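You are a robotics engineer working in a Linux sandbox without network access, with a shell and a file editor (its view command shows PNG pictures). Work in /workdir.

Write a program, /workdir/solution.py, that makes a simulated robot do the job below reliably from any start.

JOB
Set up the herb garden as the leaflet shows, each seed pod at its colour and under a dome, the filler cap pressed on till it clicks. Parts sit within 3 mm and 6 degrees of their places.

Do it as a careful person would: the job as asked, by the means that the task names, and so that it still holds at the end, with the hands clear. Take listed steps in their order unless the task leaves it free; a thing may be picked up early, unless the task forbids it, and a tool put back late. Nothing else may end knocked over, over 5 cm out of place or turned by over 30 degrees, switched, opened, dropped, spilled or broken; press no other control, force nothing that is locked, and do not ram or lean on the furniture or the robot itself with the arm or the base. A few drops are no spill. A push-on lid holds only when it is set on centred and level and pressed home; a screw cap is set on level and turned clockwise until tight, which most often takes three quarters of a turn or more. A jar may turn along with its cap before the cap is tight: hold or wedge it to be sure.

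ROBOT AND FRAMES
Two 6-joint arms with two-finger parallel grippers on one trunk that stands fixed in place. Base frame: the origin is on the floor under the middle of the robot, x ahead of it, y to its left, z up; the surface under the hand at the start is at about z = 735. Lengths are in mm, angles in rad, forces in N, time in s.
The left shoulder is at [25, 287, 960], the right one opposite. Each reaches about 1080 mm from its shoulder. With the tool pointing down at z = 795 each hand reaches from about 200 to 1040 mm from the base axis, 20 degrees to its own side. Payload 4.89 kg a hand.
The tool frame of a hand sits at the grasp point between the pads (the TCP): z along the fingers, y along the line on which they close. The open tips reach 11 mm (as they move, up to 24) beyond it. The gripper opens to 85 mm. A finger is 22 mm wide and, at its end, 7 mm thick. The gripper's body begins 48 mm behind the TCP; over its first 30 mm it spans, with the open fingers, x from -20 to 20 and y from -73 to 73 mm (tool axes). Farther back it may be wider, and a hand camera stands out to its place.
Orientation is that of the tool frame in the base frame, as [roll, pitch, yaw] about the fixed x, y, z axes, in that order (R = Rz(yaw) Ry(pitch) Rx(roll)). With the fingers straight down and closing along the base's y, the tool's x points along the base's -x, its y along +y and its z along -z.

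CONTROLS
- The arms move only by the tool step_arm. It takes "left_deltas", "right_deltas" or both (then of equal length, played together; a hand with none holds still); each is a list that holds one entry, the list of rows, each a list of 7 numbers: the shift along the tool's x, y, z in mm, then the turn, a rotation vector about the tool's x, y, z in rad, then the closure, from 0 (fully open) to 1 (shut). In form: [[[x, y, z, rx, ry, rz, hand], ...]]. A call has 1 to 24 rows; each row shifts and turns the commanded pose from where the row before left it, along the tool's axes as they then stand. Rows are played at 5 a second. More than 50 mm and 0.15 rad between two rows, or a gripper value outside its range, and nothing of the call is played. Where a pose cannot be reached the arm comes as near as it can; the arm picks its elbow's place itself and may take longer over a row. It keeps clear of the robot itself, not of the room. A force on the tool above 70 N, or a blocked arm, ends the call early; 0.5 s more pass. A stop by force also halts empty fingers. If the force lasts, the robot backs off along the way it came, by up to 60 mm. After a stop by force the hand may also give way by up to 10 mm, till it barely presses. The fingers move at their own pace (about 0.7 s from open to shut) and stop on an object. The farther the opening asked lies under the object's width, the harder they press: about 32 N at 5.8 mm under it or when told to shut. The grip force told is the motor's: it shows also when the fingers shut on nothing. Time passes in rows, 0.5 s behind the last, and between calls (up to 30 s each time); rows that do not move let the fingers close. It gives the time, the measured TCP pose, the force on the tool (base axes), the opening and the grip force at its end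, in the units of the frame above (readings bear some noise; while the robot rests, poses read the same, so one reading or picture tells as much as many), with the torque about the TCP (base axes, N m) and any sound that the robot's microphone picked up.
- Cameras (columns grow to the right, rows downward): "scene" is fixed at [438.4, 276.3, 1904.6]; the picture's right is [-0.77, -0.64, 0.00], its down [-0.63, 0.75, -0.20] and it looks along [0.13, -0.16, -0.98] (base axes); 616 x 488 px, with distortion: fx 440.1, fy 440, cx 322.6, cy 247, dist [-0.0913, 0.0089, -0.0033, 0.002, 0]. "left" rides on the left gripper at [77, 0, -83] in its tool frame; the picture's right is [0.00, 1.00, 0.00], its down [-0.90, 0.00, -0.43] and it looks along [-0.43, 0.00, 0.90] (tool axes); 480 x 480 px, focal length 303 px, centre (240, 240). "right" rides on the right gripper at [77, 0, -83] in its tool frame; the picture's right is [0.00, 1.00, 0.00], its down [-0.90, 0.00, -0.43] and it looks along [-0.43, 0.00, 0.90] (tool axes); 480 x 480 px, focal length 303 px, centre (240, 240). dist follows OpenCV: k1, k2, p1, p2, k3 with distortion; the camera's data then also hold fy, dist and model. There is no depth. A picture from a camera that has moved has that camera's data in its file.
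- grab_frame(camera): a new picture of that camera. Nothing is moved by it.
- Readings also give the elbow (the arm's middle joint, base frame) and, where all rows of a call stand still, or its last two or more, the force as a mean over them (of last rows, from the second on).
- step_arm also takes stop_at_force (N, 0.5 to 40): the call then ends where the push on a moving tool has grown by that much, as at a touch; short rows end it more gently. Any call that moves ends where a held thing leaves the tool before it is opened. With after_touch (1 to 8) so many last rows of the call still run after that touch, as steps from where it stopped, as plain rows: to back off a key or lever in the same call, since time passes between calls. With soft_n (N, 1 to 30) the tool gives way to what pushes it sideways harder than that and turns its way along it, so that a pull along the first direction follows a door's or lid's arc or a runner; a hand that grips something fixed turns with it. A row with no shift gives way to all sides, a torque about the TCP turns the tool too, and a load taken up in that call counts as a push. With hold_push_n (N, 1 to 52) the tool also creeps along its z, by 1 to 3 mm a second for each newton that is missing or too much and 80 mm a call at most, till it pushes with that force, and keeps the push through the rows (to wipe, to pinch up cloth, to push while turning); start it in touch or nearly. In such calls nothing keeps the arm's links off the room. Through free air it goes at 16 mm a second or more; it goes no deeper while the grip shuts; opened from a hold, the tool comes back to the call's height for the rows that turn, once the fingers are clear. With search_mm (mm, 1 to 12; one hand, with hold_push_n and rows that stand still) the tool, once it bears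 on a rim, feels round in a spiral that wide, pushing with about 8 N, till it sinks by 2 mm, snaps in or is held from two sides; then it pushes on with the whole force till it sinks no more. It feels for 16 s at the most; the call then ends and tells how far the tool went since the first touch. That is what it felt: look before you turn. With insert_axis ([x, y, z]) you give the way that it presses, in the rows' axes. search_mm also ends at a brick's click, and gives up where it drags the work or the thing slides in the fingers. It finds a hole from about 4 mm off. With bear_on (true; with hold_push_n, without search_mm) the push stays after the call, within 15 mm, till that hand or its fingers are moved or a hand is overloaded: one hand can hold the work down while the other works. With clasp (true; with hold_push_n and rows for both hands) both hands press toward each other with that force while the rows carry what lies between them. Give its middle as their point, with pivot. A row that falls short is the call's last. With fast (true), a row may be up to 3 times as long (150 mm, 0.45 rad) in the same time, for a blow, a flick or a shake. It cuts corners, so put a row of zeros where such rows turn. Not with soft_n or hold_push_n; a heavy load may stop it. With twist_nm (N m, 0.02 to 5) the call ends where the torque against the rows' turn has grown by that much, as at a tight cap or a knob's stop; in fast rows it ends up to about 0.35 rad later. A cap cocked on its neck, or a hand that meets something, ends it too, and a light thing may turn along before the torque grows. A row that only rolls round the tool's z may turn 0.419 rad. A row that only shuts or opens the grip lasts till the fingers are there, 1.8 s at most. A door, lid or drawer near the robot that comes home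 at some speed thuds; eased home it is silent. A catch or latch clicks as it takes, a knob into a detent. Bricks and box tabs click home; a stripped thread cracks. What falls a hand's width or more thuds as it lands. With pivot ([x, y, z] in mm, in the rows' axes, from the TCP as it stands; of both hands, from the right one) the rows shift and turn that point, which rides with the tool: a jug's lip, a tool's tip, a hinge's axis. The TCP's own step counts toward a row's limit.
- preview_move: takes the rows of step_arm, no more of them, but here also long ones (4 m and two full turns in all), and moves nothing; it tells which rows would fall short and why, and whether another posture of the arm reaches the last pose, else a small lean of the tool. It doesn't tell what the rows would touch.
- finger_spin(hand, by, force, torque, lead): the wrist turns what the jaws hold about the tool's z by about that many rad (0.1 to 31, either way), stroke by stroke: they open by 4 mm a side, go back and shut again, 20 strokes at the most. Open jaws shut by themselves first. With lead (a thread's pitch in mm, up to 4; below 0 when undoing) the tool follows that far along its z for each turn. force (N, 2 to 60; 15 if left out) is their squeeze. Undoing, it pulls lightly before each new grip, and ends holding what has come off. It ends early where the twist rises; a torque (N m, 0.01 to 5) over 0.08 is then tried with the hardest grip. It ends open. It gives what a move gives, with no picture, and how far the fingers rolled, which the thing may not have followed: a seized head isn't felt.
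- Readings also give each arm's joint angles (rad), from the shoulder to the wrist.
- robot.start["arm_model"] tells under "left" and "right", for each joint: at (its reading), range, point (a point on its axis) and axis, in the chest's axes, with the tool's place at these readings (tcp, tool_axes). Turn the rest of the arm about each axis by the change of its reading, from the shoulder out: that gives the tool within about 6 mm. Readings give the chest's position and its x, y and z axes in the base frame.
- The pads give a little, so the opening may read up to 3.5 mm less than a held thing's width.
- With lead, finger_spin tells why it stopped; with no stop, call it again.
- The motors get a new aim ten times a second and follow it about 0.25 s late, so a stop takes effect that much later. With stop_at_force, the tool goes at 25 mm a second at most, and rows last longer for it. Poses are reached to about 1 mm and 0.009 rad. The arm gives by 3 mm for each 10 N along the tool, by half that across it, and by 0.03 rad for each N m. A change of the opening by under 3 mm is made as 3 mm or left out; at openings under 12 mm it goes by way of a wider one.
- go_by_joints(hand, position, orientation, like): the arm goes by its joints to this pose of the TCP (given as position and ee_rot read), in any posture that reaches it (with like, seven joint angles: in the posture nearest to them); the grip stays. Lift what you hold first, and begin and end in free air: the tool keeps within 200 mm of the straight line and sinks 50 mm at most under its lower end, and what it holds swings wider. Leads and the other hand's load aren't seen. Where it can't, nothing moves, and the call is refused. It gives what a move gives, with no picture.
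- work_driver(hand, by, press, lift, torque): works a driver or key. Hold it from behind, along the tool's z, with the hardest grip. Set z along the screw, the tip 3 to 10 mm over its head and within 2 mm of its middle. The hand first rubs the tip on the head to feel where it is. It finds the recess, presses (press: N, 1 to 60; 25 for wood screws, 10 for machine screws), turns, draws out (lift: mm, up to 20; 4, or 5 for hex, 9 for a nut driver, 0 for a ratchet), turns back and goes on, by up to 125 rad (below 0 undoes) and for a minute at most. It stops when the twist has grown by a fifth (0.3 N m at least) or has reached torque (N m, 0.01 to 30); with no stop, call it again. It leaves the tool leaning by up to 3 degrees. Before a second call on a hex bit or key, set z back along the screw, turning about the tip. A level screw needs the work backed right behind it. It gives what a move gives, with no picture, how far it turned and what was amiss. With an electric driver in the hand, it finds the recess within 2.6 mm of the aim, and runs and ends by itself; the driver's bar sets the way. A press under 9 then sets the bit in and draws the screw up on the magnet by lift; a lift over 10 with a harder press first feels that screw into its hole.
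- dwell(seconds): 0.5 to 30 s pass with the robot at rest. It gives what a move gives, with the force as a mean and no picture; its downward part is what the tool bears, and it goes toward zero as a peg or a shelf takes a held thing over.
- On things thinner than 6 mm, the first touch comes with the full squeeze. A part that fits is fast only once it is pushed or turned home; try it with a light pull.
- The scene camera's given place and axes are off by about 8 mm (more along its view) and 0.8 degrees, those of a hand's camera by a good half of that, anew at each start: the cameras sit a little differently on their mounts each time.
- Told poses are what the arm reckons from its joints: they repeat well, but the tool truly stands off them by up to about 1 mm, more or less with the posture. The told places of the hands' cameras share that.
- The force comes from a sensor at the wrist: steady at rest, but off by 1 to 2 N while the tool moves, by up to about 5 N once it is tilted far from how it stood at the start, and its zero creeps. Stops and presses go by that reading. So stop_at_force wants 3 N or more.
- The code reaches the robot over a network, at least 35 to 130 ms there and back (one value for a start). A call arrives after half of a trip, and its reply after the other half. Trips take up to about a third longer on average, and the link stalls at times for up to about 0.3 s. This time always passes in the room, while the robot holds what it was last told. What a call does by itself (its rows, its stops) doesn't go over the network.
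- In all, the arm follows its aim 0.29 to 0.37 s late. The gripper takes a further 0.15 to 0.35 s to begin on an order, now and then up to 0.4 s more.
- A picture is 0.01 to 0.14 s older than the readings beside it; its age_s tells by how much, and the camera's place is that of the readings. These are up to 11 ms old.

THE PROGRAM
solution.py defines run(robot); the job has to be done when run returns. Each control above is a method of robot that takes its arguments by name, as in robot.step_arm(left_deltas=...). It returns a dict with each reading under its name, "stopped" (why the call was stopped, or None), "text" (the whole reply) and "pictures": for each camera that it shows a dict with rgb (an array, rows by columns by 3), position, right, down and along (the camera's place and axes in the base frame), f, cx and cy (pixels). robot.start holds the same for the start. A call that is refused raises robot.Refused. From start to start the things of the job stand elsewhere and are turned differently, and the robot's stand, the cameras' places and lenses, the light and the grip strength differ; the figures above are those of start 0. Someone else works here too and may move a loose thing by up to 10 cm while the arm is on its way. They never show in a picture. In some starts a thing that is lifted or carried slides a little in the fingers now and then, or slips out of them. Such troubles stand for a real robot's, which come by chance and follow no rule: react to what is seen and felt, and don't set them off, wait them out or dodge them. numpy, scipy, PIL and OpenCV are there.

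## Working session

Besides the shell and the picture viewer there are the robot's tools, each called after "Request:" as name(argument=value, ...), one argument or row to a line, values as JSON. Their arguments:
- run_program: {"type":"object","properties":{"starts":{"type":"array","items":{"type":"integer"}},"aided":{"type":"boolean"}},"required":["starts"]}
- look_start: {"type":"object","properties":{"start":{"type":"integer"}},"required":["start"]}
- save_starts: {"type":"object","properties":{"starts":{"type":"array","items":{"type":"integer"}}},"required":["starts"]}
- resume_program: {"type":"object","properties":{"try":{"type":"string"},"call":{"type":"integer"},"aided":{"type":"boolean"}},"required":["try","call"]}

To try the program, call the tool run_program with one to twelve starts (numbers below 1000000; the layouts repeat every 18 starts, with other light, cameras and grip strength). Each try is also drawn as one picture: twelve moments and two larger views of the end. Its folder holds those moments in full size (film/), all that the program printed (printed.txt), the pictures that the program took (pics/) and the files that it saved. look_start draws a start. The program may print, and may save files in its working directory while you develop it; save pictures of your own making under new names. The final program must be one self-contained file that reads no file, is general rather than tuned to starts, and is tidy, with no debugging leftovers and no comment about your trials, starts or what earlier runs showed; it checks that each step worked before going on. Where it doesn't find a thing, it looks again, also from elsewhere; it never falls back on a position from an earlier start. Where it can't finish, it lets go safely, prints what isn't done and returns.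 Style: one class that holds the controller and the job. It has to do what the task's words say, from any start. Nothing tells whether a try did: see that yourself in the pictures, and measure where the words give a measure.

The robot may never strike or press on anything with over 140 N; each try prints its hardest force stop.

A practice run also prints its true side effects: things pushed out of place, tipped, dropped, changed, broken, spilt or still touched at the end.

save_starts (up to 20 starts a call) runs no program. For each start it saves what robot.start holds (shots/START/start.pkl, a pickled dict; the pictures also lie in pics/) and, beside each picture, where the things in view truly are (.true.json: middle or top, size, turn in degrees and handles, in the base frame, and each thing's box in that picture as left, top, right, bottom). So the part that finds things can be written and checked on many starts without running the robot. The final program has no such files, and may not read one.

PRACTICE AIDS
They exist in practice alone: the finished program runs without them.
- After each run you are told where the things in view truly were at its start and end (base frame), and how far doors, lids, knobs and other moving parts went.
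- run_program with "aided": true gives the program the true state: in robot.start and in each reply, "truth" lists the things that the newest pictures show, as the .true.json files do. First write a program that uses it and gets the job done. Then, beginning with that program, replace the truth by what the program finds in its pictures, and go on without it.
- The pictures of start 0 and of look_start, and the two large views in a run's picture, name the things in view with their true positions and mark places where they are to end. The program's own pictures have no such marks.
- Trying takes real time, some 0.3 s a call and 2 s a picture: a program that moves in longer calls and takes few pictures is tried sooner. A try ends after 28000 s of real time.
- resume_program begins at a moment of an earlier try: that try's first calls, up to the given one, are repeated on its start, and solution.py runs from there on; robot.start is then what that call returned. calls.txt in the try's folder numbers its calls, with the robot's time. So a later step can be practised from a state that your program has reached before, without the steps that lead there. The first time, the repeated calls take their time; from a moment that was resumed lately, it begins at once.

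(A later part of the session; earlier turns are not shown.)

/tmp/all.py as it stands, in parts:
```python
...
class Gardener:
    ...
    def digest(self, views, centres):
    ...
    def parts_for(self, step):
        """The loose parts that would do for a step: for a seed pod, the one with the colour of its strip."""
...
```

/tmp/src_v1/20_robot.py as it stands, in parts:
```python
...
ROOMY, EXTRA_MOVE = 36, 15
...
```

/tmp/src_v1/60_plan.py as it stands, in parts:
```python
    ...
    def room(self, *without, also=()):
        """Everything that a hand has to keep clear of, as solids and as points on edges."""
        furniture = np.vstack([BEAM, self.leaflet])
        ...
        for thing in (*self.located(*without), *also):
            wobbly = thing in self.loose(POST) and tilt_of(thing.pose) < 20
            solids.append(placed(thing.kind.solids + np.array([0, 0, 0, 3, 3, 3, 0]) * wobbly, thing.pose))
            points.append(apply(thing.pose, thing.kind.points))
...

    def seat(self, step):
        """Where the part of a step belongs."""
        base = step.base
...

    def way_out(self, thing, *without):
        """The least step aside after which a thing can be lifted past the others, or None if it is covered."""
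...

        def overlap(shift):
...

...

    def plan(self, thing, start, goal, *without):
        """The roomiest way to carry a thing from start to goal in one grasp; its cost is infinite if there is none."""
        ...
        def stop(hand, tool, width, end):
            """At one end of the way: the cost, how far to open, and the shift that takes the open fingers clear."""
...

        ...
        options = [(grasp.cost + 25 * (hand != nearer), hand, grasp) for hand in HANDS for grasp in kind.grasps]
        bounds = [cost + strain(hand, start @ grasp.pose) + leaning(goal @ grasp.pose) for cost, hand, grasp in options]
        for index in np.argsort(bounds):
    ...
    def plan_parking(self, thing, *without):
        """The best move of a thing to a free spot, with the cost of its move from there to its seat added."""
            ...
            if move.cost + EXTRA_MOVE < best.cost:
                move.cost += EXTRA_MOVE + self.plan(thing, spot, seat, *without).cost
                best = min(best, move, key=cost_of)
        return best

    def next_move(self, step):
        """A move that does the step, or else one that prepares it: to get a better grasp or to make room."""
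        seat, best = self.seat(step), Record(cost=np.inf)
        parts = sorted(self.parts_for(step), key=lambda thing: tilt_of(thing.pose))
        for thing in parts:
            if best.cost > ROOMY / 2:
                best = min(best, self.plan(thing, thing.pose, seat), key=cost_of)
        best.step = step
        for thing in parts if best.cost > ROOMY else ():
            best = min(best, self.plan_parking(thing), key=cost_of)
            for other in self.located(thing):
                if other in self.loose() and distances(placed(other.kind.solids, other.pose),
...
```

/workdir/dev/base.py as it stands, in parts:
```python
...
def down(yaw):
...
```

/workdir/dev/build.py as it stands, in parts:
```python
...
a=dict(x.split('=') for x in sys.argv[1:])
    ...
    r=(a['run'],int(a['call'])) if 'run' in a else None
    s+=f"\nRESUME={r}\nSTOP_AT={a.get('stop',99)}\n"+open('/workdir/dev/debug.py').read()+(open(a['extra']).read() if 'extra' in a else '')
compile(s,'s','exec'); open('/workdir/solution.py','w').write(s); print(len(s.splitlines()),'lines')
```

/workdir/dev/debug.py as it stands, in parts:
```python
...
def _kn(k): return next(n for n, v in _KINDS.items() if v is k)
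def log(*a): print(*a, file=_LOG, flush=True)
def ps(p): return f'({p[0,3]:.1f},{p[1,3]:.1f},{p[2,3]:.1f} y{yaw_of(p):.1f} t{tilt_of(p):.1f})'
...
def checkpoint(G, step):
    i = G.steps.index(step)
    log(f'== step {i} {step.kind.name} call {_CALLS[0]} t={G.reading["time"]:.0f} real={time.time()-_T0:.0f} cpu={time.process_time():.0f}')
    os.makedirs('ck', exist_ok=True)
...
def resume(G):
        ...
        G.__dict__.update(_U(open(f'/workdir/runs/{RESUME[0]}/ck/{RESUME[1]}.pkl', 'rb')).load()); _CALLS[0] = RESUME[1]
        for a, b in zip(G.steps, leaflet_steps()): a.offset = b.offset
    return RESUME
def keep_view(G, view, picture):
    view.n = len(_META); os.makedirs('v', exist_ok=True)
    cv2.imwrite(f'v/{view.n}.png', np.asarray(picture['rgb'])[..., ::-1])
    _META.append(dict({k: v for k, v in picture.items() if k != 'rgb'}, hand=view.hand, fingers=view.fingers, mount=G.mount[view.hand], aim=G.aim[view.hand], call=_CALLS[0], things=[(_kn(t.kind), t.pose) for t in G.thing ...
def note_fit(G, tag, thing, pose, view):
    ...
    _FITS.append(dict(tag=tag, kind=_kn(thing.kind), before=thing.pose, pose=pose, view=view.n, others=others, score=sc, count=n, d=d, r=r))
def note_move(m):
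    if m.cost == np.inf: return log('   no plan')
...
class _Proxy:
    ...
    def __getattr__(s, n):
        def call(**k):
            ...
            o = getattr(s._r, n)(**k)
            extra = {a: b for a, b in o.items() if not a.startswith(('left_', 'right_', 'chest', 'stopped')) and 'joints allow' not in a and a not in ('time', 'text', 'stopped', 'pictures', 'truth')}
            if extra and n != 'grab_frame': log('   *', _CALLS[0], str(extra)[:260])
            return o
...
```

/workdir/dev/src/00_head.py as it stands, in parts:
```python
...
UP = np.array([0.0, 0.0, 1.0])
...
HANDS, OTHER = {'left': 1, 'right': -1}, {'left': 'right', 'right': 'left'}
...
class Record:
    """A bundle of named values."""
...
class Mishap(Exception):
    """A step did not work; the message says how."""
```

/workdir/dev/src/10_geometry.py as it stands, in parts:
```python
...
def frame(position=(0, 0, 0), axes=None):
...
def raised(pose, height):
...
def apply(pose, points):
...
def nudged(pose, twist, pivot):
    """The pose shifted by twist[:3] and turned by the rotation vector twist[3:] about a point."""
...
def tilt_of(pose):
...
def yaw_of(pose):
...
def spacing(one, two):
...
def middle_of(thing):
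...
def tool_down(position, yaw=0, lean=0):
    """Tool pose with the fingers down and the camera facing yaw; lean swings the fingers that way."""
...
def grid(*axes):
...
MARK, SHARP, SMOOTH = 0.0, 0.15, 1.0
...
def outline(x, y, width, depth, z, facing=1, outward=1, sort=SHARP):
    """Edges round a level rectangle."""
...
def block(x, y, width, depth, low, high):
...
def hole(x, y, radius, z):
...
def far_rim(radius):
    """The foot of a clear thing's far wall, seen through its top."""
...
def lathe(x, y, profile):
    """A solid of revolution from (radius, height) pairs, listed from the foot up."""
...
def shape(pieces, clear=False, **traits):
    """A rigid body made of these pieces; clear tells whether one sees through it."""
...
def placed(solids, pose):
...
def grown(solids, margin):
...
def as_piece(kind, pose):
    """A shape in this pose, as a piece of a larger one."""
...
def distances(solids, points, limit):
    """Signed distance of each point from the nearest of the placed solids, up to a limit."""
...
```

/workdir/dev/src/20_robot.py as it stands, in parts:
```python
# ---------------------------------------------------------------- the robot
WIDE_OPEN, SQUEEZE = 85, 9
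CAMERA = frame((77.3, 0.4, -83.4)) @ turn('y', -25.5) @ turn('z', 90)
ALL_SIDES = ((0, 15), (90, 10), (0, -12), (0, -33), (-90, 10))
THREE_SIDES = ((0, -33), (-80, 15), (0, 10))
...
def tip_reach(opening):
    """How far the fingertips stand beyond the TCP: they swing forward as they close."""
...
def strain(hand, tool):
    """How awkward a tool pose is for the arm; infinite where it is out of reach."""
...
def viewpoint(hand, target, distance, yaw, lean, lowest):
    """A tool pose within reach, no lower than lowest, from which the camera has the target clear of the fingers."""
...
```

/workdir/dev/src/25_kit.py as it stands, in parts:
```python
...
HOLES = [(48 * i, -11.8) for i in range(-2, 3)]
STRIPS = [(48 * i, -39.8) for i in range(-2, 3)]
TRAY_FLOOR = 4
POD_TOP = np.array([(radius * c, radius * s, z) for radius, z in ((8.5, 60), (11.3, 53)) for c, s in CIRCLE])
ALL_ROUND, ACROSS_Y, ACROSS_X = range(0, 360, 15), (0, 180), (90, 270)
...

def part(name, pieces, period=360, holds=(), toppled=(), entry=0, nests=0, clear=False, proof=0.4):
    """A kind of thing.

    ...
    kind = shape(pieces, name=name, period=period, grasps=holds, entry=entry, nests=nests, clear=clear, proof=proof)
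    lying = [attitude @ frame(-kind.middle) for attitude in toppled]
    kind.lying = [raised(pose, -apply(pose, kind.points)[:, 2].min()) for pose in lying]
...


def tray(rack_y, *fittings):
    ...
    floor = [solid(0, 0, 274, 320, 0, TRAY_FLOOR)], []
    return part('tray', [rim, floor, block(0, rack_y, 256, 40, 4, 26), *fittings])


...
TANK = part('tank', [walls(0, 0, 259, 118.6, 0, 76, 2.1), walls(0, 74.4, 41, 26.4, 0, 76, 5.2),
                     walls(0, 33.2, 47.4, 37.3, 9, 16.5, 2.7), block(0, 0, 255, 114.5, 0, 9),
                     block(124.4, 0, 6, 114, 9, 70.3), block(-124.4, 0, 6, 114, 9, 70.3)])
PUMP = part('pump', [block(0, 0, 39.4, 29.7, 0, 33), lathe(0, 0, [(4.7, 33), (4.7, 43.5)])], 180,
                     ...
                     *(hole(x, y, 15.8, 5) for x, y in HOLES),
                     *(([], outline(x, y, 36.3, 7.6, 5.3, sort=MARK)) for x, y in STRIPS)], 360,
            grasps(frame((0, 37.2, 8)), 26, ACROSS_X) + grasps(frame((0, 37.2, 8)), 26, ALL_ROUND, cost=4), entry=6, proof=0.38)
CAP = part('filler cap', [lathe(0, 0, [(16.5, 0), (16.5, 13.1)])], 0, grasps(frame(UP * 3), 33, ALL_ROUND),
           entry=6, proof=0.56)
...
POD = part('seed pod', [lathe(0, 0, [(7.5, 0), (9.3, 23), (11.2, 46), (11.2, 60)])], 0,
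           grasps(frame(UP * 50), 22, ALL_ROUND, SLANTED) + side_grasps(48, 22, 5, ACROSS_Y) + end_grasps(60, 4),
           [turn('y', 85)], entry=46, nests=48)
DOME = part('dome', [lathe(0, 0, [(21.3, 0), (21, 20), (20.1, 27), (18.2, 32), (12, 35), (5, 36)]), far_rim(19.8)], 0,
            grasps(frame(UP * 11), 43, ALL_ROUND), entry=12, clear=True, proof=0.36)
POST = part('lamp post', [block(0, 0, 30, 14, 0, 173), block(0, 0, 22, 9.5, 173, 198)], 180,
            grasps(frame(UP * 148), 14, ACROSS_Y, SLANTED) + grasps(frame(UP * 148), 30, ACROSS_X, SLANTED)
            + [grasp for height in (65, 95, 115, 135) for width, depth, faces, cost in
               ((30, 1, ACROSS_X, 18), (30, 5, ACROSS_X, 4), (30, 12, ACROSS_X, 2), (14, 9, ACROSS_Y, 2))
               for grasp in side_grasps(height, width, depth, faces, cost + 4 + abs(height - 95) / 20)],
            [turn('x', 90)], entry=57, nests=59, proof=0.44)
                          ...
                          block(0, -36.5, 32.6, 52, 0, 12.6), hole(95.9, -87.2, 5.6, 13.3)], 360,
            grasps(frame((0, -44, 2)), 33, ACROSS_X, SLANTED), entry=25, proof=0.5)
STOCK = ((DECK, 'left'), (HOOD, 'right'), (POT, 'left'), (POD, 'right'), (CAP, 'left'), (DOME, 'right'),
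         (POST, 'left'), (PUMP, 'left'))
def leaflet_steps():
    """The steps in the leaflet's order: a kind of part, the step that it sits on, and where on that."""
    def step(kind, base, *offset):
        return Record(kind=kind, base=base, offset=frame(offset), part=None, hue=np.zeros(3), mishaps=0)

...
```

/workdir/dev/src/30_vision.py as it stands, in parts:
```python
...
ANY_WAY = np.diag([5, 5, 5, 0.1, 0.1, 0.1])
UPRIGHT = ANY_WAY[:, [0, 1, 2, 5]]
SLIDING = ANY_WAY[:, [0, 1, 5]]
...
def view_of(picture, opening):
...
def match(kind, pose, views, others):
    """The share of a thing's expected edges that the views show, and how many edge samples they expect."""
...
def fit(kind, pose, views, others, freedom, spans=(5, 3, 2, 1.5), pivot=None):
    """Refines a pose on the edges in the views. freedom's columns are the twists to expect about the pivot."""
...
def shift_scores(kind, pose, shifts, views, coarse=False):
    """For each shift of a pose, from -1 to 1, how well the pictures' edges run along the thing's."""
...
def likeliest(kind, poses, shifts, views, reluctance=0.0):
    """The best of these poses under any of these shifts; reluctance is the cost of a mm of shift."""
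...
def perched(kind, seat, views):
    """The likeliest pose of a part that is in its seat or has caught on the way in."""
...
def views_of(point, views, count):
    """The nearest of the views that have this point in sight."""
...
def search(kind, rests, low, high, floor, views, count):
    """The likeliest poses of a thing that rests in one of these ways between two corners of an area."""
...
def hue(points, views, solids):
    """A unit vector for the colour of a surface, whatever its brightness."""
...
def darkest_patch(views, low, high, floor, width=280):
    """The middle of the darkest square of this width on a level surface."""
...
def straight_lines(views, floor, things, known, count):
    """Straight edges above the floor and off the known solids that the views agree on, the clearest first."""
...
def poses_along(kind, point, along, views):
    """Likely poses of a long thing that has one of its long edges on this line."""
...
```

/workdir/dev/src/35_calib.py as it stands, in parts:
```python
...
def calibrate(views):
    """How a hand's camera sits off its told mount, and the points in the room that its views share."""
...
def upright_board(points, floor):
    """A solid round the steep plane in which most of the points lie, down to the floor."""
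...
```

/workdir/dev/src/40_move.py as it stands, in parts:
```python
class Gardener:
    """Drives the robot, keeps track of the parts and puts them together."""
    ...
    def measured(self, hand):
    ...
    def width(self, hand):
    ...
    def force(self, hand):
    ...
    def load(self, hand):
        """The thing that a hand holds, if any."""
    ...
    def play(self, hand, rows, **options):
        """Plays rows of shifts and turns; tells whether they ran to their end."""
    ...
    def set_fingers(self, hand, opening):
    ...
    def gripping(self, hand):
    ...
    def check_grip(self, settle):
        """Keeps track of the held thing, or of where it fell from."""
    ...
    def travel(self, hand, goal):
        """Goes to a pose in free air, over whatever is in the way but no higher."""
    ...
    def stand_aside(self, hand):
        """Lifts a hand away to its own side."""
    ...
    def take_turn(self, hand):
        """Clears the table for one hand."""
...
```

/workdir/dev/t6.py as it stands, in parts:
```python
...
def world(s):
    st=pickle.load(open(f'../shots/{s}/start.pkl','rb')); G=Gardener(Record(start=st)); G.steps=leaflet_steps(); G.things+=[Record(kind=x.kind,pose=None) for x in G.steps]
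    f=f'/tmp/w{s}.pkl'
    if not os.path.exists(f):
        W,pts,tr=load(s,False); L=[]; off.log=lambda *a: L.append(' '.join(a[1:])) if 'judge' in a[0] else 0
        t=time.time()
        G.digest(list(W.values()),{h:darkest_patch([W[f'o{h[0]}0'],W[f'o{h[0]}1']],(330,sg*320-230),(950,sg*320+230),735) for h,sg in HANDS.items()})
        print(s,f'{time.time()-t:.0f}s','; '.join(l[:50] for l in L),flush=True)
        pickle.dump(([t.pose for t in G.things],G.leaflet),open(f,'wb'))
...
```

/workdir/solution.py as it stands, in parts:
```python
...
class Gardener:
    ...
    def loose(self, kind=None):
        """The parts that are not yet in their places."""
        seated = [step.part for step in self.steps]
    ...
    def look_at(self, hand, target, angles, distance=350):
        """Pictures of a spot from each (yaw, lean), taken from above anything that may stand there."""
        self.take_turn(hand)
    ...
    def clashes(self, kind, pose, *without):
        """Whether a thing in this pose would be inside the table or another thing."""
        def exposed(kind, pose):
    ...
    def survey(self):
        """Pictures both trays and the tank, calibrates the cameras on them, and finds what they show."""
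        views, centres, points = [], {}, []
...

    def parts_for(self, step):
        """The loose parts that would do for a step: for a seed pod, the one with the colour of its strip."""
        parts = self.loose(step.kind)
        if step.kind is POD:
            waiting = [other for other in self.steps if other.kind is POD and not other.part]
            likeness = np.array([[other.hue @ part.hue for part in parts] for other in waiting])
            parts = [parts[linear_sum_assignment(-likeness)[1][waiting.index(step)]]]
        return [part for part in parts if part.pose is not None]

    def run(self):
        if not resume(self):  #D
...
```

```bash
cd /workdir/dev; cat > src/50_see.py <<'E'
    # ------------------------------------------------------------ knowing where things are

    def located(self, *without):
        return [thing for thing in self.things if thing.pose is not None and thing not in without]

    def missing(self, kind=None):
        return [thing for thing in self.things if thing.pose is None and kind in (None, thing.kind)]

    def garden(self):
        """The tank and the parts that are in their places."""
        return [self.tank, *(step.part for step in self.steps if step.part)]

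    def loose(self, kind=None):
        """The parts that are not yet in their places."""
        garden = self.garden()
        return [thing for thing in self.things if thing.kind.grasps and thing not in garden and kind in (None, thing.kind)]

    def opaque(self, *without):
        return np.vstack([self.leaflet, *(placed(thing.kind.solids, thing.pose)
                                          for thing in self.located(*without) if not thing.kind.clear)])

    def seat(self, step):
        """Where the part of a step belongs."""
        base = step.base
        return (self.tank.pose if base is None else base.part.pose if base.part else self.seat(base)) @ step.offset

    def floor_under(self, point):
        trays = [tray.pose[2, 3] + TRAY_FLOOR for tray in self.trays.values() if tray.pose is not None
                 and (np.abs(apply(inv(tray.pose), point)[:2]) < tray.kind.size[:2] / 2).all()]
        return max(trays, default=self.table)

    def lose(self, thing):
        log('   LOST', thing.kind.name, ps(thing.pose))  #D
        thing.last_seen, thing.pose = middle_of(thing), None

    def clashes(self, kind, pose):
        """Whether a thing in this pose would be inside the table or another thing."""
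        def exposed(kind, pose):
            return apply(pose, kind.points[kind.points[:, 2] >= kind.nests * (tilt_of(pose) < 15)])

        def inside(solids, points):
            return (distances(solids, points, 0) < -2.5).sum() > 1

        middle = apply(pose, kind.middle)
        at_seat = self.tank.pose is not None and any(norm(middle - apply(self.seat(step), kind.middle)) < 25
                                                     for step in self.steps if step.kind is kind)
        return (apply(pose, kind.points)[:, 2].min() < self.table - 6
                or any(other.kind is kind and norm(middle - middle_of(other)) < 15 for other in self.located())
                or any(inside(placed(kind.solids, pose), exposed(other.kind, other.pose))
                       or inside(placed(other.kind.solids, other.pose), exposed(kind, pose))
                       for other in self.located(*self.garden() * at_seat)))

    # ------------------------------------------------------------ looking

    def snap(self, hand):
        picture = self.robot.grab_frame(camera=hand)['pictures'][hand]
        view = view_of(picture, self.width(hand))
        view.pose, view.tool = view.told @ self.mount[hand], view.told @ inv(CAMERA)
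        keep_view(self, hand, view, picture)  #D
        self.aim[hand] = frame(view.tool[:3, 3], self.aim[hand][:3, :3])
        return view

    def look_at(self, hand, target, angles, distance):
        """Pictures of a spot from each (yaw, lean), taken from above anything that may stand there."""
        hand, views = OTHER[hand] if self.load(hand) else hand, []
        self.take_turn(hand)
        self.opening[hand] = WIDE_OPEN
        for yaw, lean in angles:
            self.travel(hand, viewpoint(hand, target, distance, yaw * HANDS[hand], lean, self.table + 255))
            views.append(self.snap(hand))
        return views

    def evidence(self, kind, pose, views, others):
        """How well the views bear out that a thing has this pose."""
        near = views_of(apply(pose, kind.middle), views, 5)
        edges = match(kind, pose, near, others)[0] + shift_scores(kind, pose, np.zeros((1, 3)), near)[0]
        return edges / 2 if len(near) > 1 else 0

    def judge(self, kind, poses, views):
        """The poses refined, each with its evidence."""
        others = self.opaque()
        for pose in poses:
            near, upright = views_of(apply(pose, kind.middle), views, 5), tilt_of(pose) < 0.01
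            pose = fit(kind, pose, near, others, UPRIGHT if upright else ANY_WAY)
            above = pose[2, 3] - self.floor_under(pose[:3, 3])
            if upright and kind.grasps and abs(above) < 5:
                pose = fit(kind, raised(pose, -above), near, others, SLIDING, (2, 1.5))
            yield Record(pose=pose, score=self.evidence(kind, pose, views, others))

    def candidates(self, kind, centre, radius, views):
        """Batches of likely poses for things of a kind: standing, lying, at their seats, on top of other things."""
        low, high = np.array(centre[:2]) - radius, np.array(centre[:2]) + radius
        floor, count = self.table + TRAY_FLOOR / 2, 3 if kind.size[0] > 200 else 20
        yield search(kind, [frame()], low, high, floor, views, count)
        if kind is POST:
            near = views_of(np.array([*centre[:2], floor]), views, 7)
            yield [pose for point, along in straight_lines(near, self.table, self.located(), self.opaque(), 10)
                   for pose in poses_along(kind, point, along, views_of(point, views, 5))]
        elif kind.lying:
            yield search(kind, kind.lying, low, high, floor, views, count)
        if kind.grasps and self.tank.pose is not None:
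            seats = [self.seat(step) for step in self.steps if step.kind is kind and not step.part]
            yield [perched(kind, seat, views) for seat in seats if norm(seat[:2, 3] - centre[:2]) < radius]
            for thing in self.located():
                for level in thing.kind.shelves if tilt_of(thing.pose) < 5 else ():
                    outline_points = apply(thing.pose, thing.kind.points)[:, :2]
                    first, last = np.maximum(low, outline_points.min(0)), np.minimum(high, outline_points.max(0))
                    for rests in ([frame()], kind.lying) if (first < last).all() else ():
                        yield search(kind, rests, first, last, thing.pose[2, 3] + level, views, 4) if rests else []

    def adopt(self, kind, findings, least, views):
        """Takes the best findings with at least this score for the missing things of a kind."""
        for found in sorted(findings, key=lambda found: -found.score):
            if found.score > least and self.missing(kind) and not self.clashes(kind, found.pose):
                thing = self.missing(kind)[0]
                thing.pose = found.pose
                log('   found', kind.name, ps(found.pose), round(found.score, 2))  #D
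                if kind is POD:
                    thing.hue = hue(apply(found.pose, POD_TOP), views, self.opaque())

    def find(self, kind, centre, radius, views):
        """Looks in the views for the missing things of a kind."""
        findings = []
        for poses in self.candidates(kind, centre, radius, views) if self.missing(kind) else ():
            findings += self.judge(kind, poses, views)
            self.adopt(kind, findings, kind.proof + 0.05, views)
            if not self.missing(kind):
                break
        self.adopt(kind, findings, kind.proof, views)
        if self.missing(kind): log('   not found', kind.name, [(ps(f.pose), round(f.score, 2)) for f in sorted(findings, key=lambda f: -f.score) if not self.clashes(kind, f.pose)][:2])  #D

    def look_for(self, thing):
        """Looks for a thing where it was last seen, and then all over the table."""
        places = [(thing.last_seen, 130), *((np.array([620, y, self.table]), 280) for y in (0, 350, -350))]
        for centre, radius in [places[0], *sorted(places[1:], key=lambda place: norm(place[0] - thing.last_seen))]:
            target = np.array([*centre[:2], self.table + 30])
            views = self.look_at('left' if centre[1] > 0 else 'right', target, ALL_SIDES, 230 + 0.7 * radius)
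            for other in self.located(*self.garden()):
                if other.kind.grasps and norm(middle_of(other)[:2] - centre[:2]) < radius:
                    if 0 != self.evidence(other.kind, other.pose, views, self.opaque(other)) < 0.6 * other.kind.proof:
                        self.lose(other)
            for kind in dict.fromkeys(other.kind for other in self.missing()):
                self.find(kind, centre, radius, views)
            if thing.pose is not None:
                return
        raise Mishap(f'the {thing.kind.name} is nowhere to be seen')

    def survey(self):
        """Pictures both trays and the tank, calibrates the cameras on them, and finds what they show."""
        views, centres, points = [], {}, []
        for hand in HANDS:
            self.move(hand, raised(self.aim[hand], self.table + 415 - self.aim[hand][2, 3]))
        for hand, side in HANDS.items():
            self.take_turn(hand)
            own = []
            for x in (740, 420):
                self.travel(hand, tool_down((x, 250 * side, self.table + 415)))
                own.append(self.snap(hand))
            centres[hand] = darkest_patch(own, (330, 320 * side - 230), (950, 320 * side + 230), self.table)
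            own += self.look_at(hand, centres[hand] + 15 * UP, ALL_SIDES, 370)
            self.mount[hand], seen = calibrate(own)
            for view in own:
                view.pose = view.told @ self.mount[hand]
            views += own
            points.append(seen)
        self.take_stock(views, centres, np.vstack(points))

    def take_stock(self, views, centres, points):
        """Finds the leaflet, the trays, the tank and the parts in the survey's views."""
        above = points[:, 2] - self.table
        self.leaflet = upright_board(points[(above > 85) & (above < 330) & (norm(points[:, :2], axis=1) < 1350)], self.table)
        for hand, tray in self.trays.items():
            tray.last_seen = centres[hand]
            self.find(tray.kind, centres[hand], 70, views)
        self.tank.last_seen = sum(centres.values()) / 2
        self.find(TANK, self.tank.last_seen, 150, views)
        for kind, hand in STOCK:
            tray, large = self.trays[hand].pose, kind.size[0] > 200
            centre = centres[hand] if tray is None else apply(tray, (0, 91 * large, 0))
            for thing in self.missing(kind):
                thing.last_seen = centre
            self.find(kind, centre, 70 if large else 240, views)

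    # ------------------------------------------------------------ checking the garden

    def register(self, views, freedom=UPRIGHT, start=None):
        """Moves the garden as a whole to where the views show it; tells whether they do."""
        garden, tank = self.garden(), self.tank.pose
        whole = shape([as_piece(thing.kind, inv(tank) @ thing.pose) for thing in garden if not thing.kind.clear])
        others = self.opaque(*garden)
        pose = fit(whole, tank if start is None else start(whole), views, others, freedom)
        score, count = match(whole, pose, views, others)
        log(f'   register v{views[-1].n} {score:.2f}/{count} d={(pose[:3, 3] - tank[:3, 3]).round(1)} yaw {yaw_of(pose) - yaw_of(tank):.2f}')  #D
        for thing in garden if score > 0.33 and count > 25 else ():
            thing.pose = pose @ inv(tank) @ thing.pose
        return score > 0.33 or count < 60

    def in_place(self, step, pose):
        """Whether a part in this pose sits as the step wants it."""
        kind, seat = step.kind, self.seat(step)
        off = apply(inv(seat) @ pose, kind.middle) - kind.middle
        yaw = (yaw_of(inv(seat) @ pose) + 45) % kind.period - 45 if kind.period else 0
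        return norm(off[:2]) < kind.leeway[0] and abs(off[2]) < kind.leeway[1] and abs(yaw) < 5 and tilt_of(pose) < 6

    def sits(self, step, views, freedom):
        """Measures a seated part again; tells whether it is in its place, as far as the views show it."""
        thing, others = step.part, self.opaque(step.part)
        pose = fit(thing.kind, thing.pose, views, others, freedom, (3, 2, 1.5))
        score, count = match(thing.kind, pose, views, others)
        fine = score > thing.kind.seated_proof and self.in_place(step, pose)
        note_seat(self, step, pose, score, count, fine, views)  #D
        if fine and count > 60 and len(views) > 1:
            thing.pose = pose
        return fine or count < 25

    def inspect(self, hand):
        """Measures the garden from three sides; gives the steps whose parts are not in their places."""
        centre = apply(self.tank.pose, (0, 10, 60 + 45 * (self.loose(POST) == [])))
        views = self.look_at(hand, centre, THREE_SIDES, 270)
        if not self.register(views):
            self.register(views, start=lambda whole: search(whole, [frame()], centre[:2] - 130, centre[:2] + 130,
                                                            self.table, views, 1)[0])
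            raise Mishap('the tank is not where it was')
        for step in self.steps:
            if step.kind is POD and step.base.base.part and len(self.loose(POD)) == len(HOLES):
                strip = STRIP + (step.base.offset[0, 3], 0, 0)
                step.hue = hue(apply(step.base.base.part.pose, strip), views, self.opaque())
        return [step for step in self.steps if step.part
                and not self.sits(step, views, ANY_WAY if step.kind.size.max() > 150 else UPRIGHT)]

E
python - <<'E'
def sub(f,a,b):
    s=open(f).read(); assert a in s,(f,a); open(f,'w').write(s.replace(a,b))
K='src/25_kit.py'
s=open(K).read(); a=s.index('def part('); b=s.index('    lying = [att')
s=s[:a]+'''def part(name, pieces, period=360, holds=(), toppled=(), **traits):
    """A kind of thing.

    period: the turn in degrees after which it is the same again, 0 if it is round.
    toppled: the turns that lay it down. entry: how far it goes down into or over its seat.
    nests: how deep it may stand in a hole. shelves: the heights at which other things may lie on it.
    proof, seated_proof: the share of its edges that pictures have to show, loose and in its place.
    leeway: how far across and up it may be off its place.
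    """
    usual = dict(entry=0, nests=0, shelves=(), proof=0.4, seated_proof=0.3, leeway=(2.8, 2.2))
    kind = shape(pieces, name=name, period=period, grasps=holds, **usual | traits)
'''+s[b:]
s=s.replace("*fittings])","*fittings], shelves=(26,))").replace("block(-124.4, 0, 6, 114, 9, 70.3)])","block(-124.4, 0, 6, 114, 9, 70.3)], shelves=(9,))").replace("entry=6, proof=0.38)","entry=6,\n            shelves=(5.5,), proof=0.38)").replace("entry=25, proof=0.5)","entry=25, shelves=(13,), proof=0.5, leeway=(6, 6))")
s=s.replace("STRIPS = [(48 * i, -39.8) for i in range(-2, 3)]\n","STRIP = grid(np.arange(-14, 15, 2), (-41, -40, -39), [5.5])\n").replace("outline(x, y, 36.3, 7.6, 5.3, sort=MARK)) for x, y in STRIPS","outline(x, -39.8, 36.3, 7.6, 5.3, sort=MARK)) for x, _ in HOLES")
open(K,'w').write(s)
P='src/60_plan.py'
s=open(P).read(); a=s.index('    def seat('); b=s.index('    def way_out'); s=s[:a]+s[b:]
s=s.replace("placed(thing.kind.solids + np.array([0, 0, 0, 3, 3, 3, 0]) * wobbly, thing.pose)","placed(grown(thing.kind.solids, 3 * wobbly), thing.pose)")
s=s.replace('''        bounds = [cost''','''        if self.held and start is self.held.thing.pose:
            options = [(0, self.held.hand, Record(pose=inv(thing.in_hand), width=self.held.grasp.width))]
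        bounds = [cost''')
s=s.replace('''                move.cost += EXTRA_MOVE + self.plan(thing, spot, seat, *without).cost
''','''                onward = self.plan(thing, spot, seat, *without).cost
                move.cost += EXTRA_MOVE + (min(onward, 1000) if self.held else onward)
''')
s=s.replace('''        parts = sorted(self.parts_for(step), key=lambda thing: tilt_of(thing.pose))
''','''        parts = sorted(self.parts_for(step), key=lambda thing: tilt_of(thing.pose))
        if self.held:
            thing = self.held.thing
            if thing in parts and thing.misses < 2:
                best = self.plan(thing, thing.pose, seat)
                best.step = step
            return best if best.cost < np.inf else self.plan_parking(thing)
''')
s=s.replace('''    def next_move(''','''    def parts_for(self, step):
        """The loose parts that would do for a step: for a seed pod, the one with the colour of its strip."""
        parts = [thing for thing in self.loose(step.kind) if thing.pose is not None]
        if step.kind is POD and parts:
            waiting = [other for other in self.steps if other.kind is POD and not other.part]
            likeness = np.array([[other.hue @ pod.hue for pod in parts] for other in waiting])
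            parts = [parts[pod] for row, pod in zip(*linear_sum_assignment(-likeness)) if waiting[row] is step]
        return parts

    def next_move(''')
open(P,'w').write(s)
sub('src/20_robot.py','WIDE_OPEN, SQUEEZE = 85, 9\n','WIDE_OPEN, SQUEEZE = 85, 9\nROOMY, EXTRA_MOVE = 36, 15\n')
E
cat > src/70_handle.py <<'E'
    # ------------------------------------------------------------ handling

    def confirm(self, thing, view):
        """Updates where a thing is from a close view; tells whether it is still about where it was."""
        kind, others, near = thing.kind, self.opaque(thing), np.arange(-8, 8.1, 0.8)
        pose = fit(kind, likeliest(kind, [thing.pose], grid(near, near, [0]), [view], 0.008), [view], others, SLIDING,
                   (3, 2, 1.5))
        there = match(kind, pose, [view], others)[0] > 0.75 * kind.proof
        note_fit(self, 'confirm', thing, pose, view)  #D
        if there:
            thing.pose = pose
        return there

    def check_hold(self, thing, view):
        """Updates how a thing sits between the pads, where it may slide or turn; gives how far it has moved."""
        kind, others, axes = thing.kind, self.opaque(thing), view.tool[:3, :3]
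        before, pads = view.tool @ thing.in_hand, apply(view.tool, (0, 0, 14))
        thing.pose = before  #D
        near, large = np.arange(-9, 9.1, 0.75), kind.size.max() > 150
        turned = [nudged(before, np.r_[0, 0, 0, angle * axes[:, 1]], pads)
                  for angle in np.radians(np.arange(-20, 20.1, 1 if large else 5))]
        freedom = np.kron(np.eye(2), axes) * (2, 0.3, 2, 0.004, 0.05, 0.004)
        pose = fit(kind, likeliest(kind, turned, grid(near, [0], near) @ axes.T, [view], 0.008), [view], others, freedom,
                   (3, 2, 1.5), pads)
        refined = fit(kind, before, [view], others, freedom if large else freedom[:, :2] / 4, (3, 2, 1.5), pads)
        note_fit(self, 'same', thing, before, view), note_fit(self, 'refined', thing, refined, view), note_fit(self, 'slid', thing, pose, view)  #D
        if match(kind, pose, [view], others)[0] < match(kind, refined, [view], others)[0] + 0.15:
            pose = refined if large else before
        thing.pose, thing.in_hand = pose, inv(view.tool) @ pose
        return norm(apply(pose, kind.points) - apply(before, kind.points), axis=1).max()

    def let_go(self, hand, stop):
        """Opens the fingers as far as there is room and takes them clear."""
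        self.held = None
        self.set_fingers(hand, stop.opening)
        self.move(hand, frame(stop.away) @ self.aim[hand], stride=15)

    def pick_up(self, move):
        hand, thing, grasp = move.hand, move.thing, move.grasp
        name, planned = thing.kind.name, thing.pose
        self.take_turn(hand)
        self.opening[hand] = move.pick.opening
        self.travel(hand, frame(move.pick.away) @ thing.pose @ grasp.pose)
        if not self.confirm(thing, self.snap(hand)) or spacing(planned, thing.pose) > 4:
            self.lose(thing)
            raise Mishap(f'the {name} is not where it was')
        tool = thing.pose @ grasp.pose
        arrived = self.move(hand, frame(0.8 * move.pick.away) @ tool, tool, stride=5, stop_at_force=5)
        if arrived:
            self.set_fingers(hand, grasp.width - SQUEEZE)
        log('   grip', arrived, self.width(hand), self.reading[hand + '_grasp_force'], self.force(hand))  #D
        if not (arrived and self.gripping(hand) and self.width(hand) < grasp.width + 2.5):
            self.let_go(hand, move.pick)
            self.lose(thing)
            raise Mishap(f'the fingers did not get hold of the {name}')
        view = self.snap(hand)
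        thing.in_hand = frame(apply(inv(view.tool), tool[:3, 3]) * (1, 0, 1)) @ inv(grasp.pose)
        self.check_hold(thing, view)
        self.held, thing.misses = move, 0
        tool = frame(move.aside) @ self.aim[hand]
        self.move(hand, tool, raised(tool, 30), stride=10)

    def lower(self, hand, tool, feel):
        """Lowers a held thing till it bears on something; gives how far above the pose that is.

        With feel, a part that stops short of its seat is moved round in a small spiral till it goes in.
        """
        touched = not self.move(hand, raised(tool, -10), stride=2.5, stop_at_force=4)
        short = self.aim[hand][2, 3] - tool[2, 3]
        log('   touch', touched, round(short, 1), self.force(hand), self.reading[hand + '_moment'])  #D
        if touched and feel and short > 2.5:
            self.play(hand, np.zeros((3, 6)), hold_push_n=10, search_mm=5, insert_axis=(-tool[2, :3]).tolist())
            self.aim[hand] = frame(self.measured(hand)[:3, 3], tool[:3, :3])
            log('   search', (self.aim[hand][:3, 3] - tool[:3, 3]) @ tool[:3, :3], self.force(hand), self.reading['stopped'], [l for l in self.reading['text'].split('\n') if not l.startswith(('left', 'right', 'chest'))])  #D
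            self.check_grip(settle=True)
            short = self.aim[hand][2, 3] - tool[2, 3]
        return short

    def set_down(self, move):
        """Brings the held thing to its seat or to a free spot, aiming by the camera and lowering by touch."""
        hand, thing, step = move.hand, move.thing, move.step
        name, entry, goal = thing.kind.name, thing.kind.entry if step else 4, move.goal
        spin = inv(self.seat(step)) @ goal if step else None
        self.take_turn(hand)
        self.travel(hand, raised(goal @ inv(thing.in_hand), entry + 16))
        for _ in range(3):
            view = self.snap(hand)
            if self.check_hold(thing, view) > 12:
                return
            if step and not self.register([view], UPRIGHT / 8):
                raise Mishap('the tank is not where it was')
            goal = self.seat(step) @ spin if step else goal
            tool = goal @ inv(thing.pose) @ self.aim[hand]
            log('   aim', (goal[:3, 3] - thing.pose[:3, 3]) @ tool[:3, :3], self.width(hand))  #D
            aimed = norm((goal - thing.pose)[:2, 3]) < 0.7
            self.move(hand, raised(tool, entry + 7), stride=10)
            if aimed or not step:
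                break
        self.heard, proud = '', CAP_STROKE * (step is not None and thing.kind is CAP)
        short = self.lower(hand, raised(tool, proud), step is not None)
        if not -8 < short < (3 if step else 8):
            thing.misses += 1
            self.move(hand, raised(tool, entry + 20), stride=5)
            raise Mishap(f'the {name} did not go down into its place')
        self.let_go(hand, move.place)
        thing.pose = goal
        if step:
            step.part, thing.pose = thing, self.seat(step)
            if thing.kind is CAP:
                self.press_home(hand, thing)
            if not self.sits(step, [self.snap(hand)], SLIDING):
                self.inspected = None
        else:
            self.lose(thing)

    def press_home(self, hand, cap):
        """Presses the cap with the shut fingertips, a little harder each time, till it clicks."""
        tool = min((tool_down(apply(cap.pose, UP * (CAP.size[2] + CAP_STROKE + tip_reach(0))), yaw) for yaw in ALL_ROUND),
                   key=lambda tool: strain(hand, tool))
        self.set_fingers(hand, 0)
        self.travel(hand, raised(tool, 25))
        note_fit(self, 'cap', cap, fit(CAP, raised(cap.pose, CAP_STROKE), [view := self.snap(hand)], self.opaque(cap), ANY_WAY[:, 2:3]), view)  #D
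        for depth in np.arange(0, 32, 2.5):
            if 'snap' in self.heard or self.force(hand)[2] > 55 or not self.move(hand, raised(tool, -depth), stride=3):
                break
            log('   press', depth, round(self.measured(hand)[2, 3] - tool[2, 3], 1), self.force(hand), self.heard)  #D
        self.move(hand, raised(tool, 55), stride=10)
        self.set_fingers(hand, WIDE_OPEN)

    # ------------------------------------------------------------ the job

    def check_work(self, hand):
        """Inspects the garden; a part that is amiss counts as loose again, unless other parts are in its way."""
        latest = [step.kind for step in self.steps if step.part][-1:]
        amiss = [step for step in self.inspect(hand) if step.kind in (*latest, DOME)]
        for step in amiss:
            self.lose(step.part)
            step.part = None
        if amiss:
            raise Mishap(f'the {amiss[0].kind.name} does not sit right')

    def advance(self, step):
        """Does the next thing that a step needs."""
        if not self.held and self.missing():
            return self.look_for(self.missing()[0])
        for thing in self.parts_for(step):
            if not self.held and self.in_place(step, thing.pose):
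                step.part, thing.pose, self.inspected = thing, self.seat(step), None
                return
        move = self.next_move(step)
        note_move(move)  #D
        hand = move.hand if move.cost < np.inf else 'left'
        if self.inspected != (hand, step.kind):
            self.check_work(hand)
            self.inspected = (hand, step.kind)
        elif move.cost == np.inf:
            raise Mishap(f'there is no way to bring the {step.kind.name} to its place')
        else:
            if not self.held:
                self.pick_up(move)
            self.set_down(move)

    def work(self):
        """Takes the steps in their order, then checks the last; gives what stopped the work, if anything did."""
        while True:
            step = next((step for step in self.steps if not step.part), None)
            counted = step or self.steps[-1]
            checkpoint(self, counted)  #D
            counted.tries += 1
            try:
                if not step:
                    return self.check_work('right')
                self.advance(step)
            except Mishap as mishap:
                log('   MISHAP', mishap)  #D
                if counted.tries > PATIENCE:
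                    return mishap
                if self.held:
                    self.inspected = None
            if counted.tries > 2 * PATIENCE:
                return Mishap(f'the {counted.kind.name} took too many tries')

    def run(self):
        if not resume(self):  #D
          self.survey()
        trouble = self.work()
        for hand in HANDS:
            self.stand_aside(hand)
        if trouble:
            print(f'Stopped: {trouble}. Not done:', ', '.join(step.kind.name for step in self.steps if not step.part))
        else:
            print('The herb garden is set up.')


def run(robot):
    Gardener(robot).run()
E
sed -i 's/hue=np.zeros(3), mishaps=0/hue=np.zeros(3), tries=0/; s/^TRAY_FLOOR = 4/TRAY_FLOOR, CAP_STROKE, PATIENCE = 4, 3.5, 12/' src/25_kit.py
python - <<'E'
s=open('debug.py').read()
s=s.replace("def keep_view(G, view, picture):\n    view.n = len(_META)","def keep_view(G, hand, view, picture):\n    view.hand = hand; view.n = len(_META)")
s=s.replace("mount=G.mount[view.hand], aim","mount=G.mount[view.hand], width=G.width(hand), aim")
s=s.replace("    log(f'== step {i}","    if G.held is None or True: log(f'== step {i}")
s=s.replace("def note_move(m):","""def note_seat(G, step, pose, score, count, fine, views):
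    k = step.kind; L = inv(G.seat(step)) @ pose; d = apply(L, k.middle) - k.middle
    log(f'   sits#{len(_FITS)} {k.name} {G.steps.index(step)} v{views[-1].n}x{len(views)} {score:.2f}/{count} d={d.round(1)} y{yaw_of(L):.1f} t{tilt_of(pose):.1f} {"" if fine else "BAD"}')
    _FITS.append(dict(tag='sits', kind=_kn(k), before=G.seat(step), pose=pose, view=views[-1].n, nv=len(views), others=G.opaque(step.part), score=score, count=count, d=d, step=G.steps.index(step)))
def note_move(m):""")
s=s.replace("if extra and n != 'grab_frame': log('   *', _CALLS[0], str(extra)[:260])","if o.get('heard'): log('   heard', _CALLS[0], o['heard'])")
s=s.replace("for a, b in zip(G.steps, leaflet_steps()): a.offset = b.offset","for a, b in zip(G.steps, leaflet_steps()): a.offset = b.offset\n        G.reading = G.robot.start")
open('debug.py','w').write(s)
s=open('t6.py').read()
s=s.replace("; G.steps=leaflet_steps(); G.things+=[Record(kind=x.kind,pose=None) for x in G.steps]","").replace("load(s,False)","load(s)").replace("G.digest(list(W.values()),","G.take_stock(list(W.values()),").replace("in HANDS.items()})","in HANDS.items()},pts)").replace("if 'judge' in a[0] else 0","if 0 else L.append(a[1][-4:]+str(a[3])) if a[0].strip()=='found' else L.append(str(a))").replace("'; '.join(l[:50] for l in L)","' '.join(l[:200] for l in L)")
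open('t6.py','w').write(s)
E
rm -f /tmp/w*.pkl /tmp/cal*.pkl; python build.py; (python t6.py 0 2 4 6 8 10 12 & python t6.py 1 3 5 7 9 11; wait) 2>&1 | grep -v 'missing \[\]' | cut -c1-330
```

```text
1574 lines
1 24s tray0.66 tray0.79 tank0.63 deck0.59 hood0.76  pot0.84  pot0.84  pot0.81  pot0.79  pot0.74  pod0.69  pod0.65  pod0.6  pod0.59  pod0.59  cap0.76 dome0.51 dome0.5 dome0.5 dome0.49 dome0.43 post0.55 pump0.37
0 26s tray0.67 tray0.76 tank0.66 deck0.53 hood0.75  pot0.83  pot0.83  pot0.82  pot0.81  pot0.8  pod0.66  pod0.58  pod0.58  pod0.56  pod0.5  cap0.76 dome0.54 dome0.54 dome0.54 dome0.54 dome0.53 post0.55 pump0.36
2 22s tray0.59 tray0.78 tank0.67 deck0.63 hood0.76  pot0.84  pot0.84  pot0.84  pot0.84  pot0.66  pod0.7  pod0.67  pod0.64  pod0.62  pod0.62  cap0.78 dome0.55 dome0.52 dome0.51 dome0.5 dome0.46 post0.55 pump0.44
3 52s tray0.59 tray0.76 tank0.63 deck0.58 hood0.77  pot0.83  pot0.82  pot0.81  pot0.7  pot0.67  pod0.68  pod0.65  pod0.64  pod0.61  pod0.57  cap0.71 dome0.47 dome0.46 dome0.42 dome0.41 dome0.39 post0.56 pump0.47
4 36s tray0.65 tray0.77 tank0.63 deck0.52 hood0.76  pot0.83  pot0.82  pot0.82  pot0.8  pot0.64  pod0.66  pod0.62  pod0.62  pod0.6  pod0.53  cap0.79 dome0.5 dome0.49 dome0.48 dome0.43 dome0.42 post0.64 pump0.39
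5 25s tray0.66 tray0.79 tank0.65 deck0.51 hood0.76  pot0.84  pot0.83  pot0.83  pot0.83  pot0.78  pod0.69  pod0.61  pod0.6  pod0.58  pod0.58  cap0.79 dome0.51 dome0.5 dome0.49 dome0.48 dome0.48 post0.59 pump0.35
6 22s tray0.57 tray0.75 tank0.63 deck0.5 hood0.76  pot0.84  pot0.83  pot0.82  pot0.81  pot0.8  pod0.64  pod0.61  pod0.61  pod0.55  pod0.55  cap0.75 dome0.43 dome0.42 dome0.41 dome0.41 dome0.38 post0.52 pump0.43
7 25s tray0.48 tray0.75 tank0.67 deck0.5 hood0.76  pot0.82  pot0.82  pot0.81  pot0.79  pot0.76  pod0.67  pod0.6  pod0.59  pod0.57  pod0.57  cap0.71 dome0.51 dome0.5 dome0.49 dome0.49 dome0.47 post0.65 pump0.37
8 22s tray0.69 tray0.74 tank0.64 deck0.61 hood0.77  pot0.86  pot0.83  pot0.82  pot0.79  pot0.79  pod0.67  pod0.59  pod0.54  pod0.53  pod0.52  cap0.8 dome0.39 dome0.38 dome0.37 dome0.37 ('   not found', 'dome', [('(369.2,-172.1,739.5 y-2.0 t0.0)', np.float64(0.33)), ('(326.8,-290.9,729.7 y-0.9 t0.0)', np.float64(0.25))]) post0.6 
9 25s tray0.66 tray0.75 tank0.66 deck0.61 hood0.76  pot0.82  pot0.82  pot0.81  pot0.8  pot0.78  pod0.79  pod0.67  pod0.67  pod0.63  pod0.62  cap0.78 dome0.52 dome0.52 dome0.5 dome0.49 dome0.47 post0.65 pump0.44
   missing ['dome'] ['(-22.0,-132.5,4.0 y-121.6 t0.0)', '(-150.8,-58.5,-0.4 y-88.9 t0.0)']
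10 22s tray0.68 tray0.71 tank0.63 deck0.61 hood0.77  pot0.84  pot0.82  pot0.82  pot0.81  pot0.8  pod0.59  pod0.59  pod0.58  pod0.55  pod0.54  cap0.72 dome0.49 dome0.47 dome0.45 dome0.43 dome0.39 post0.67 pump0.4
11 24s tray0.69 tray0.78 tank0.64 deck0.58 hood0.75  pot0.85  pot0.83  pot0.83  pot0.83  pot0.82  pod0.68  pod0.64  pod0.6  pod0.58  pod0.56  cap0.77 dome0.5 dome0.46 dome0.45 dome0.44 dome0.43 post0.57 pump0.41
12 25s tray0.65 tray0.76 tank0.65 deck0.42 hood0.76  pot0.82  pot0.81  pot0.76  pot0.68  pot0.56  pod0.67  pod0.62  pod0.61  pod0.55  pod0.53  cap0.72 dome0.45 dome0.45 dome0.43 dome0.42 dome0.42 post0.61 pump0.37
```

```bash
cd /workdir/dev; cat > f11.py <<'E'
from t6 import *
def make(r0=21.3,r1=21,r2=20.1,r3=18.2,rf=19.8,far=1):
    return part('dome',[lathe(0,0,[(r0,0),(r1,20),(r2,27),(r3,32),(12,35),(5,36)])]+[far_rim(rf)]*far,0,[1],clear=True)
for s in map(int,sys.argv[1:]):
    G=world(s); W,_,_=load(s); V=list(W.values())
    for t in G.loose(DOME): t.pose=None
    c=G.trays['right'].pose[:2,3]
    for kw in [dict(),dict(far=0),dict(rf=21),dict(r0=20.6,r1=20.5,r2=19.7,r3=17.8),dict(r0=20.6,r1=20.5,r2=19.7,r3=17.8,far=0),dict(r0=22,r1=21.3,r3=17,far=0)]:
        k=make(**kw); F=sorted(G.judge(k,search(k,[frame()],c-240,c+240,737,V,20),V),key=lambda f:-f.score); out=[];P=[]
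        for f in F:
            if not G.clashes(k,f.pose) and all(spacing(f.pose,p)>15 for p in P): P.append(f.pose); out.append(f.score)
        print(s,np.array(out[:7]),kw)
E
(python f11.py 8 3 >/tmp/a & python f11.py 6 10 >/tmp/b; wait); cat /tmp/a /tmp/b
```

```text
8 [0.39 0.38 0.37 0.37 0.33 0.25 0.25] {}
8 [0.44 0.44 0.43 0.41 0.36 0.34 0.27] {'far': 0}
8 [0.39 0.38 0.38 0.37 0.33 0.25 0.25] {'rf': 21}
8 [0.43 0.43 0.4  0.39 0.38 0.25 0.25] {'r0': 20.6, 'r1': 20.5, 'r2': 19.7, 'r3': 17.8}
8 [0.5  0.48 0.45 0.44 0.43 0.32 0.28] {'r0': 20.6, 'r1': 20.5, 'r2': 19.7, 'r3': 17.8, 'far': 0}
8 [0.44 0.42 0.42 0.38 0.35 0.31 0.27] {'r0': 22, 'r1': 21.3, 'r3': 17, 'far': 0}
3 [0.47 0.46 0.42 0.41 0.39 0.27 0.27] {}
3 [0.53 0.52 0.48 0.46 0.44 0.28 0.11] {'far': 0}
3 [0.46 0.46 0.42 0.42 0.39 0.27 0.27] {'rf': 21}
3 [0.48 0.48 0.45 0.44 0.43 0.31 0.27] {'r0': 20.6, 'r1': 20.5, 'r2': 19.7, 'r3': 17.8}
3 [0.55 0.54 0.52 0.51 0.5  0.33 0.2 ] {'r0': 20.6, 'r1': 20.5, 'r2': 19.7, 'r3': 17.8, 'far': 0}
3 [0.53 0.52 0.5  0.48 0.45 0.18 0.14] {'r0': 22, 'r1': 21.3, 'r3': 17, 'far': 0}
6 [0.43 0.42 0.41 0.41 0.38 0.18 0.08] {}
6 [0.5  0.47 0.47 0.45 0.42 0.25 0.09] {'far': 0}
6 [0.44 0.42 0.41 0.41 0.37 0.18 0.07] {'rf': 21}
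6 [0.49 0.47 0.45 0.44 0.41 0.17 0.09] {'r0': 20.6, 'r1': 20.5, 'r2': 19.7, 'r3': 17.8}
6 [0.54 0.54 0.51 0.51 0.47 0.26 0.2 ] {'r0': 20.6, 'r1': 20.5, 'r2': 19.7, 'r3': 17.8, 'far': 0}
6 [0.48 0.45 0.45 0.44 0.44 0.1  0.1 ] {'r0': 22, 'r1': 21.3, 'r3': 17, 'far': 0}
10 [0.49 0.47 0.45 0.43 0.39 0.19] {}
10 [0.55 0.54 0.52 0.5  0.46 0.29 0.25] {'far': 0}
10 [0.49 0.47 0.45 0.44 0.39 0.19] {'rf': 21}
10 [0.55 0.51 0.49 0.46 0.45 0.25 0.23] {'r0': 20.6, 'r1': 20.5, 'r2': 19.7, 'r3': 17.8}
10 [0.61 0.59 0.56 0.54 0.52 0.26 0.25] {'r0': 20.6, 'r1': 20.5, 'r2': 19.7, 'r3': 17.8, 'far': 0}
10 [0.5  0.5  0.48 0.46 0.43 0.31] {'r0': 22, 'r1': 21.3, 'r3': 17, 'far': 0}
```

```bash
cd /workdir/dev; sed -i 's/^for kw in \[.*\]:$/for kw in [dict(),dict(far=0)]+[dict(r0=a,r1=b,r2=c,r3=d,far=f) for a,b,c,d in ((20.6,20.5,19.7,17.8),(21,20.6,19.8,18),(20.9,20.7,20,18.3),(21.2,20.7,19.9,18.2)) for f in (0,1)]:/; s/for v,o in VO:\n            if norm(v.pose\[:3,3\]-p\[:3,3\])<230/XX/' f10.py; sed -i 's/^for g in res.*//; s/<230:/<250:/' f10.py; python f10.py
```

```text
{} 24 [-0.12 -0.06  0.5 ] [0.44 0.43 0.06]
{'far': 0} 24 [-0.1   0.03  0.53] [0.49 0.44 0.05]
{'r0': 20.6, 'r1': 20.5, 'r2': 19.7, 'r3': 17.8, 'far': 0} 24 [-0.09  0.09  0.62] [0.77 0.18 0.08]
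{'r0': 20.6, 'r1': 20.5, 'r2': 19.7, 'r3': 17.8, 'far': 1} 24 [-0.24  0.04  0.57] [0.84 0.18 0.1 ]
{'r0': 21, 'r1': 20.6, 'r2': 19.8, 'r3': 18, 'far': 0} 24 [-0.31  0.02  0.61] [0.8  0.18 0.08]
{'r0': 21, 'r1': 20.6, 'r2': 19.8, 'r3': 18, 'far': 1} 24 [-0.34  0.02  0.59] [0.54 0.23 0.09]
{'r0': 20.9, 'r1': 20.7, 'r2': 20, 'r3': 18.3, 'far': 0} 24 [0.01 0.02 0.61] [0.53 0.29 0.08]
{'r0': 20.9, 'r1': 20.7, 'r2': 20, 'r3': 18.3, 'far': 1} 24 [-0.08  0.03  0.57] [0.45 0.31 0.1 ]
{'r0': 21.2, 'r1': 20.7, 'r2': 19.9, 'r3': 18.2, 'far': 0} 24 [-0.08  0.01  0.6 ] [0.61 0.29 0.08]
{'r0': 21.2, 'r1': 20.7, 'r2': 19.9, 'r3': 18.2, 'far': 1} 24 [-0.1   0.04  0.58] [0.63 0.37 0.09]
```

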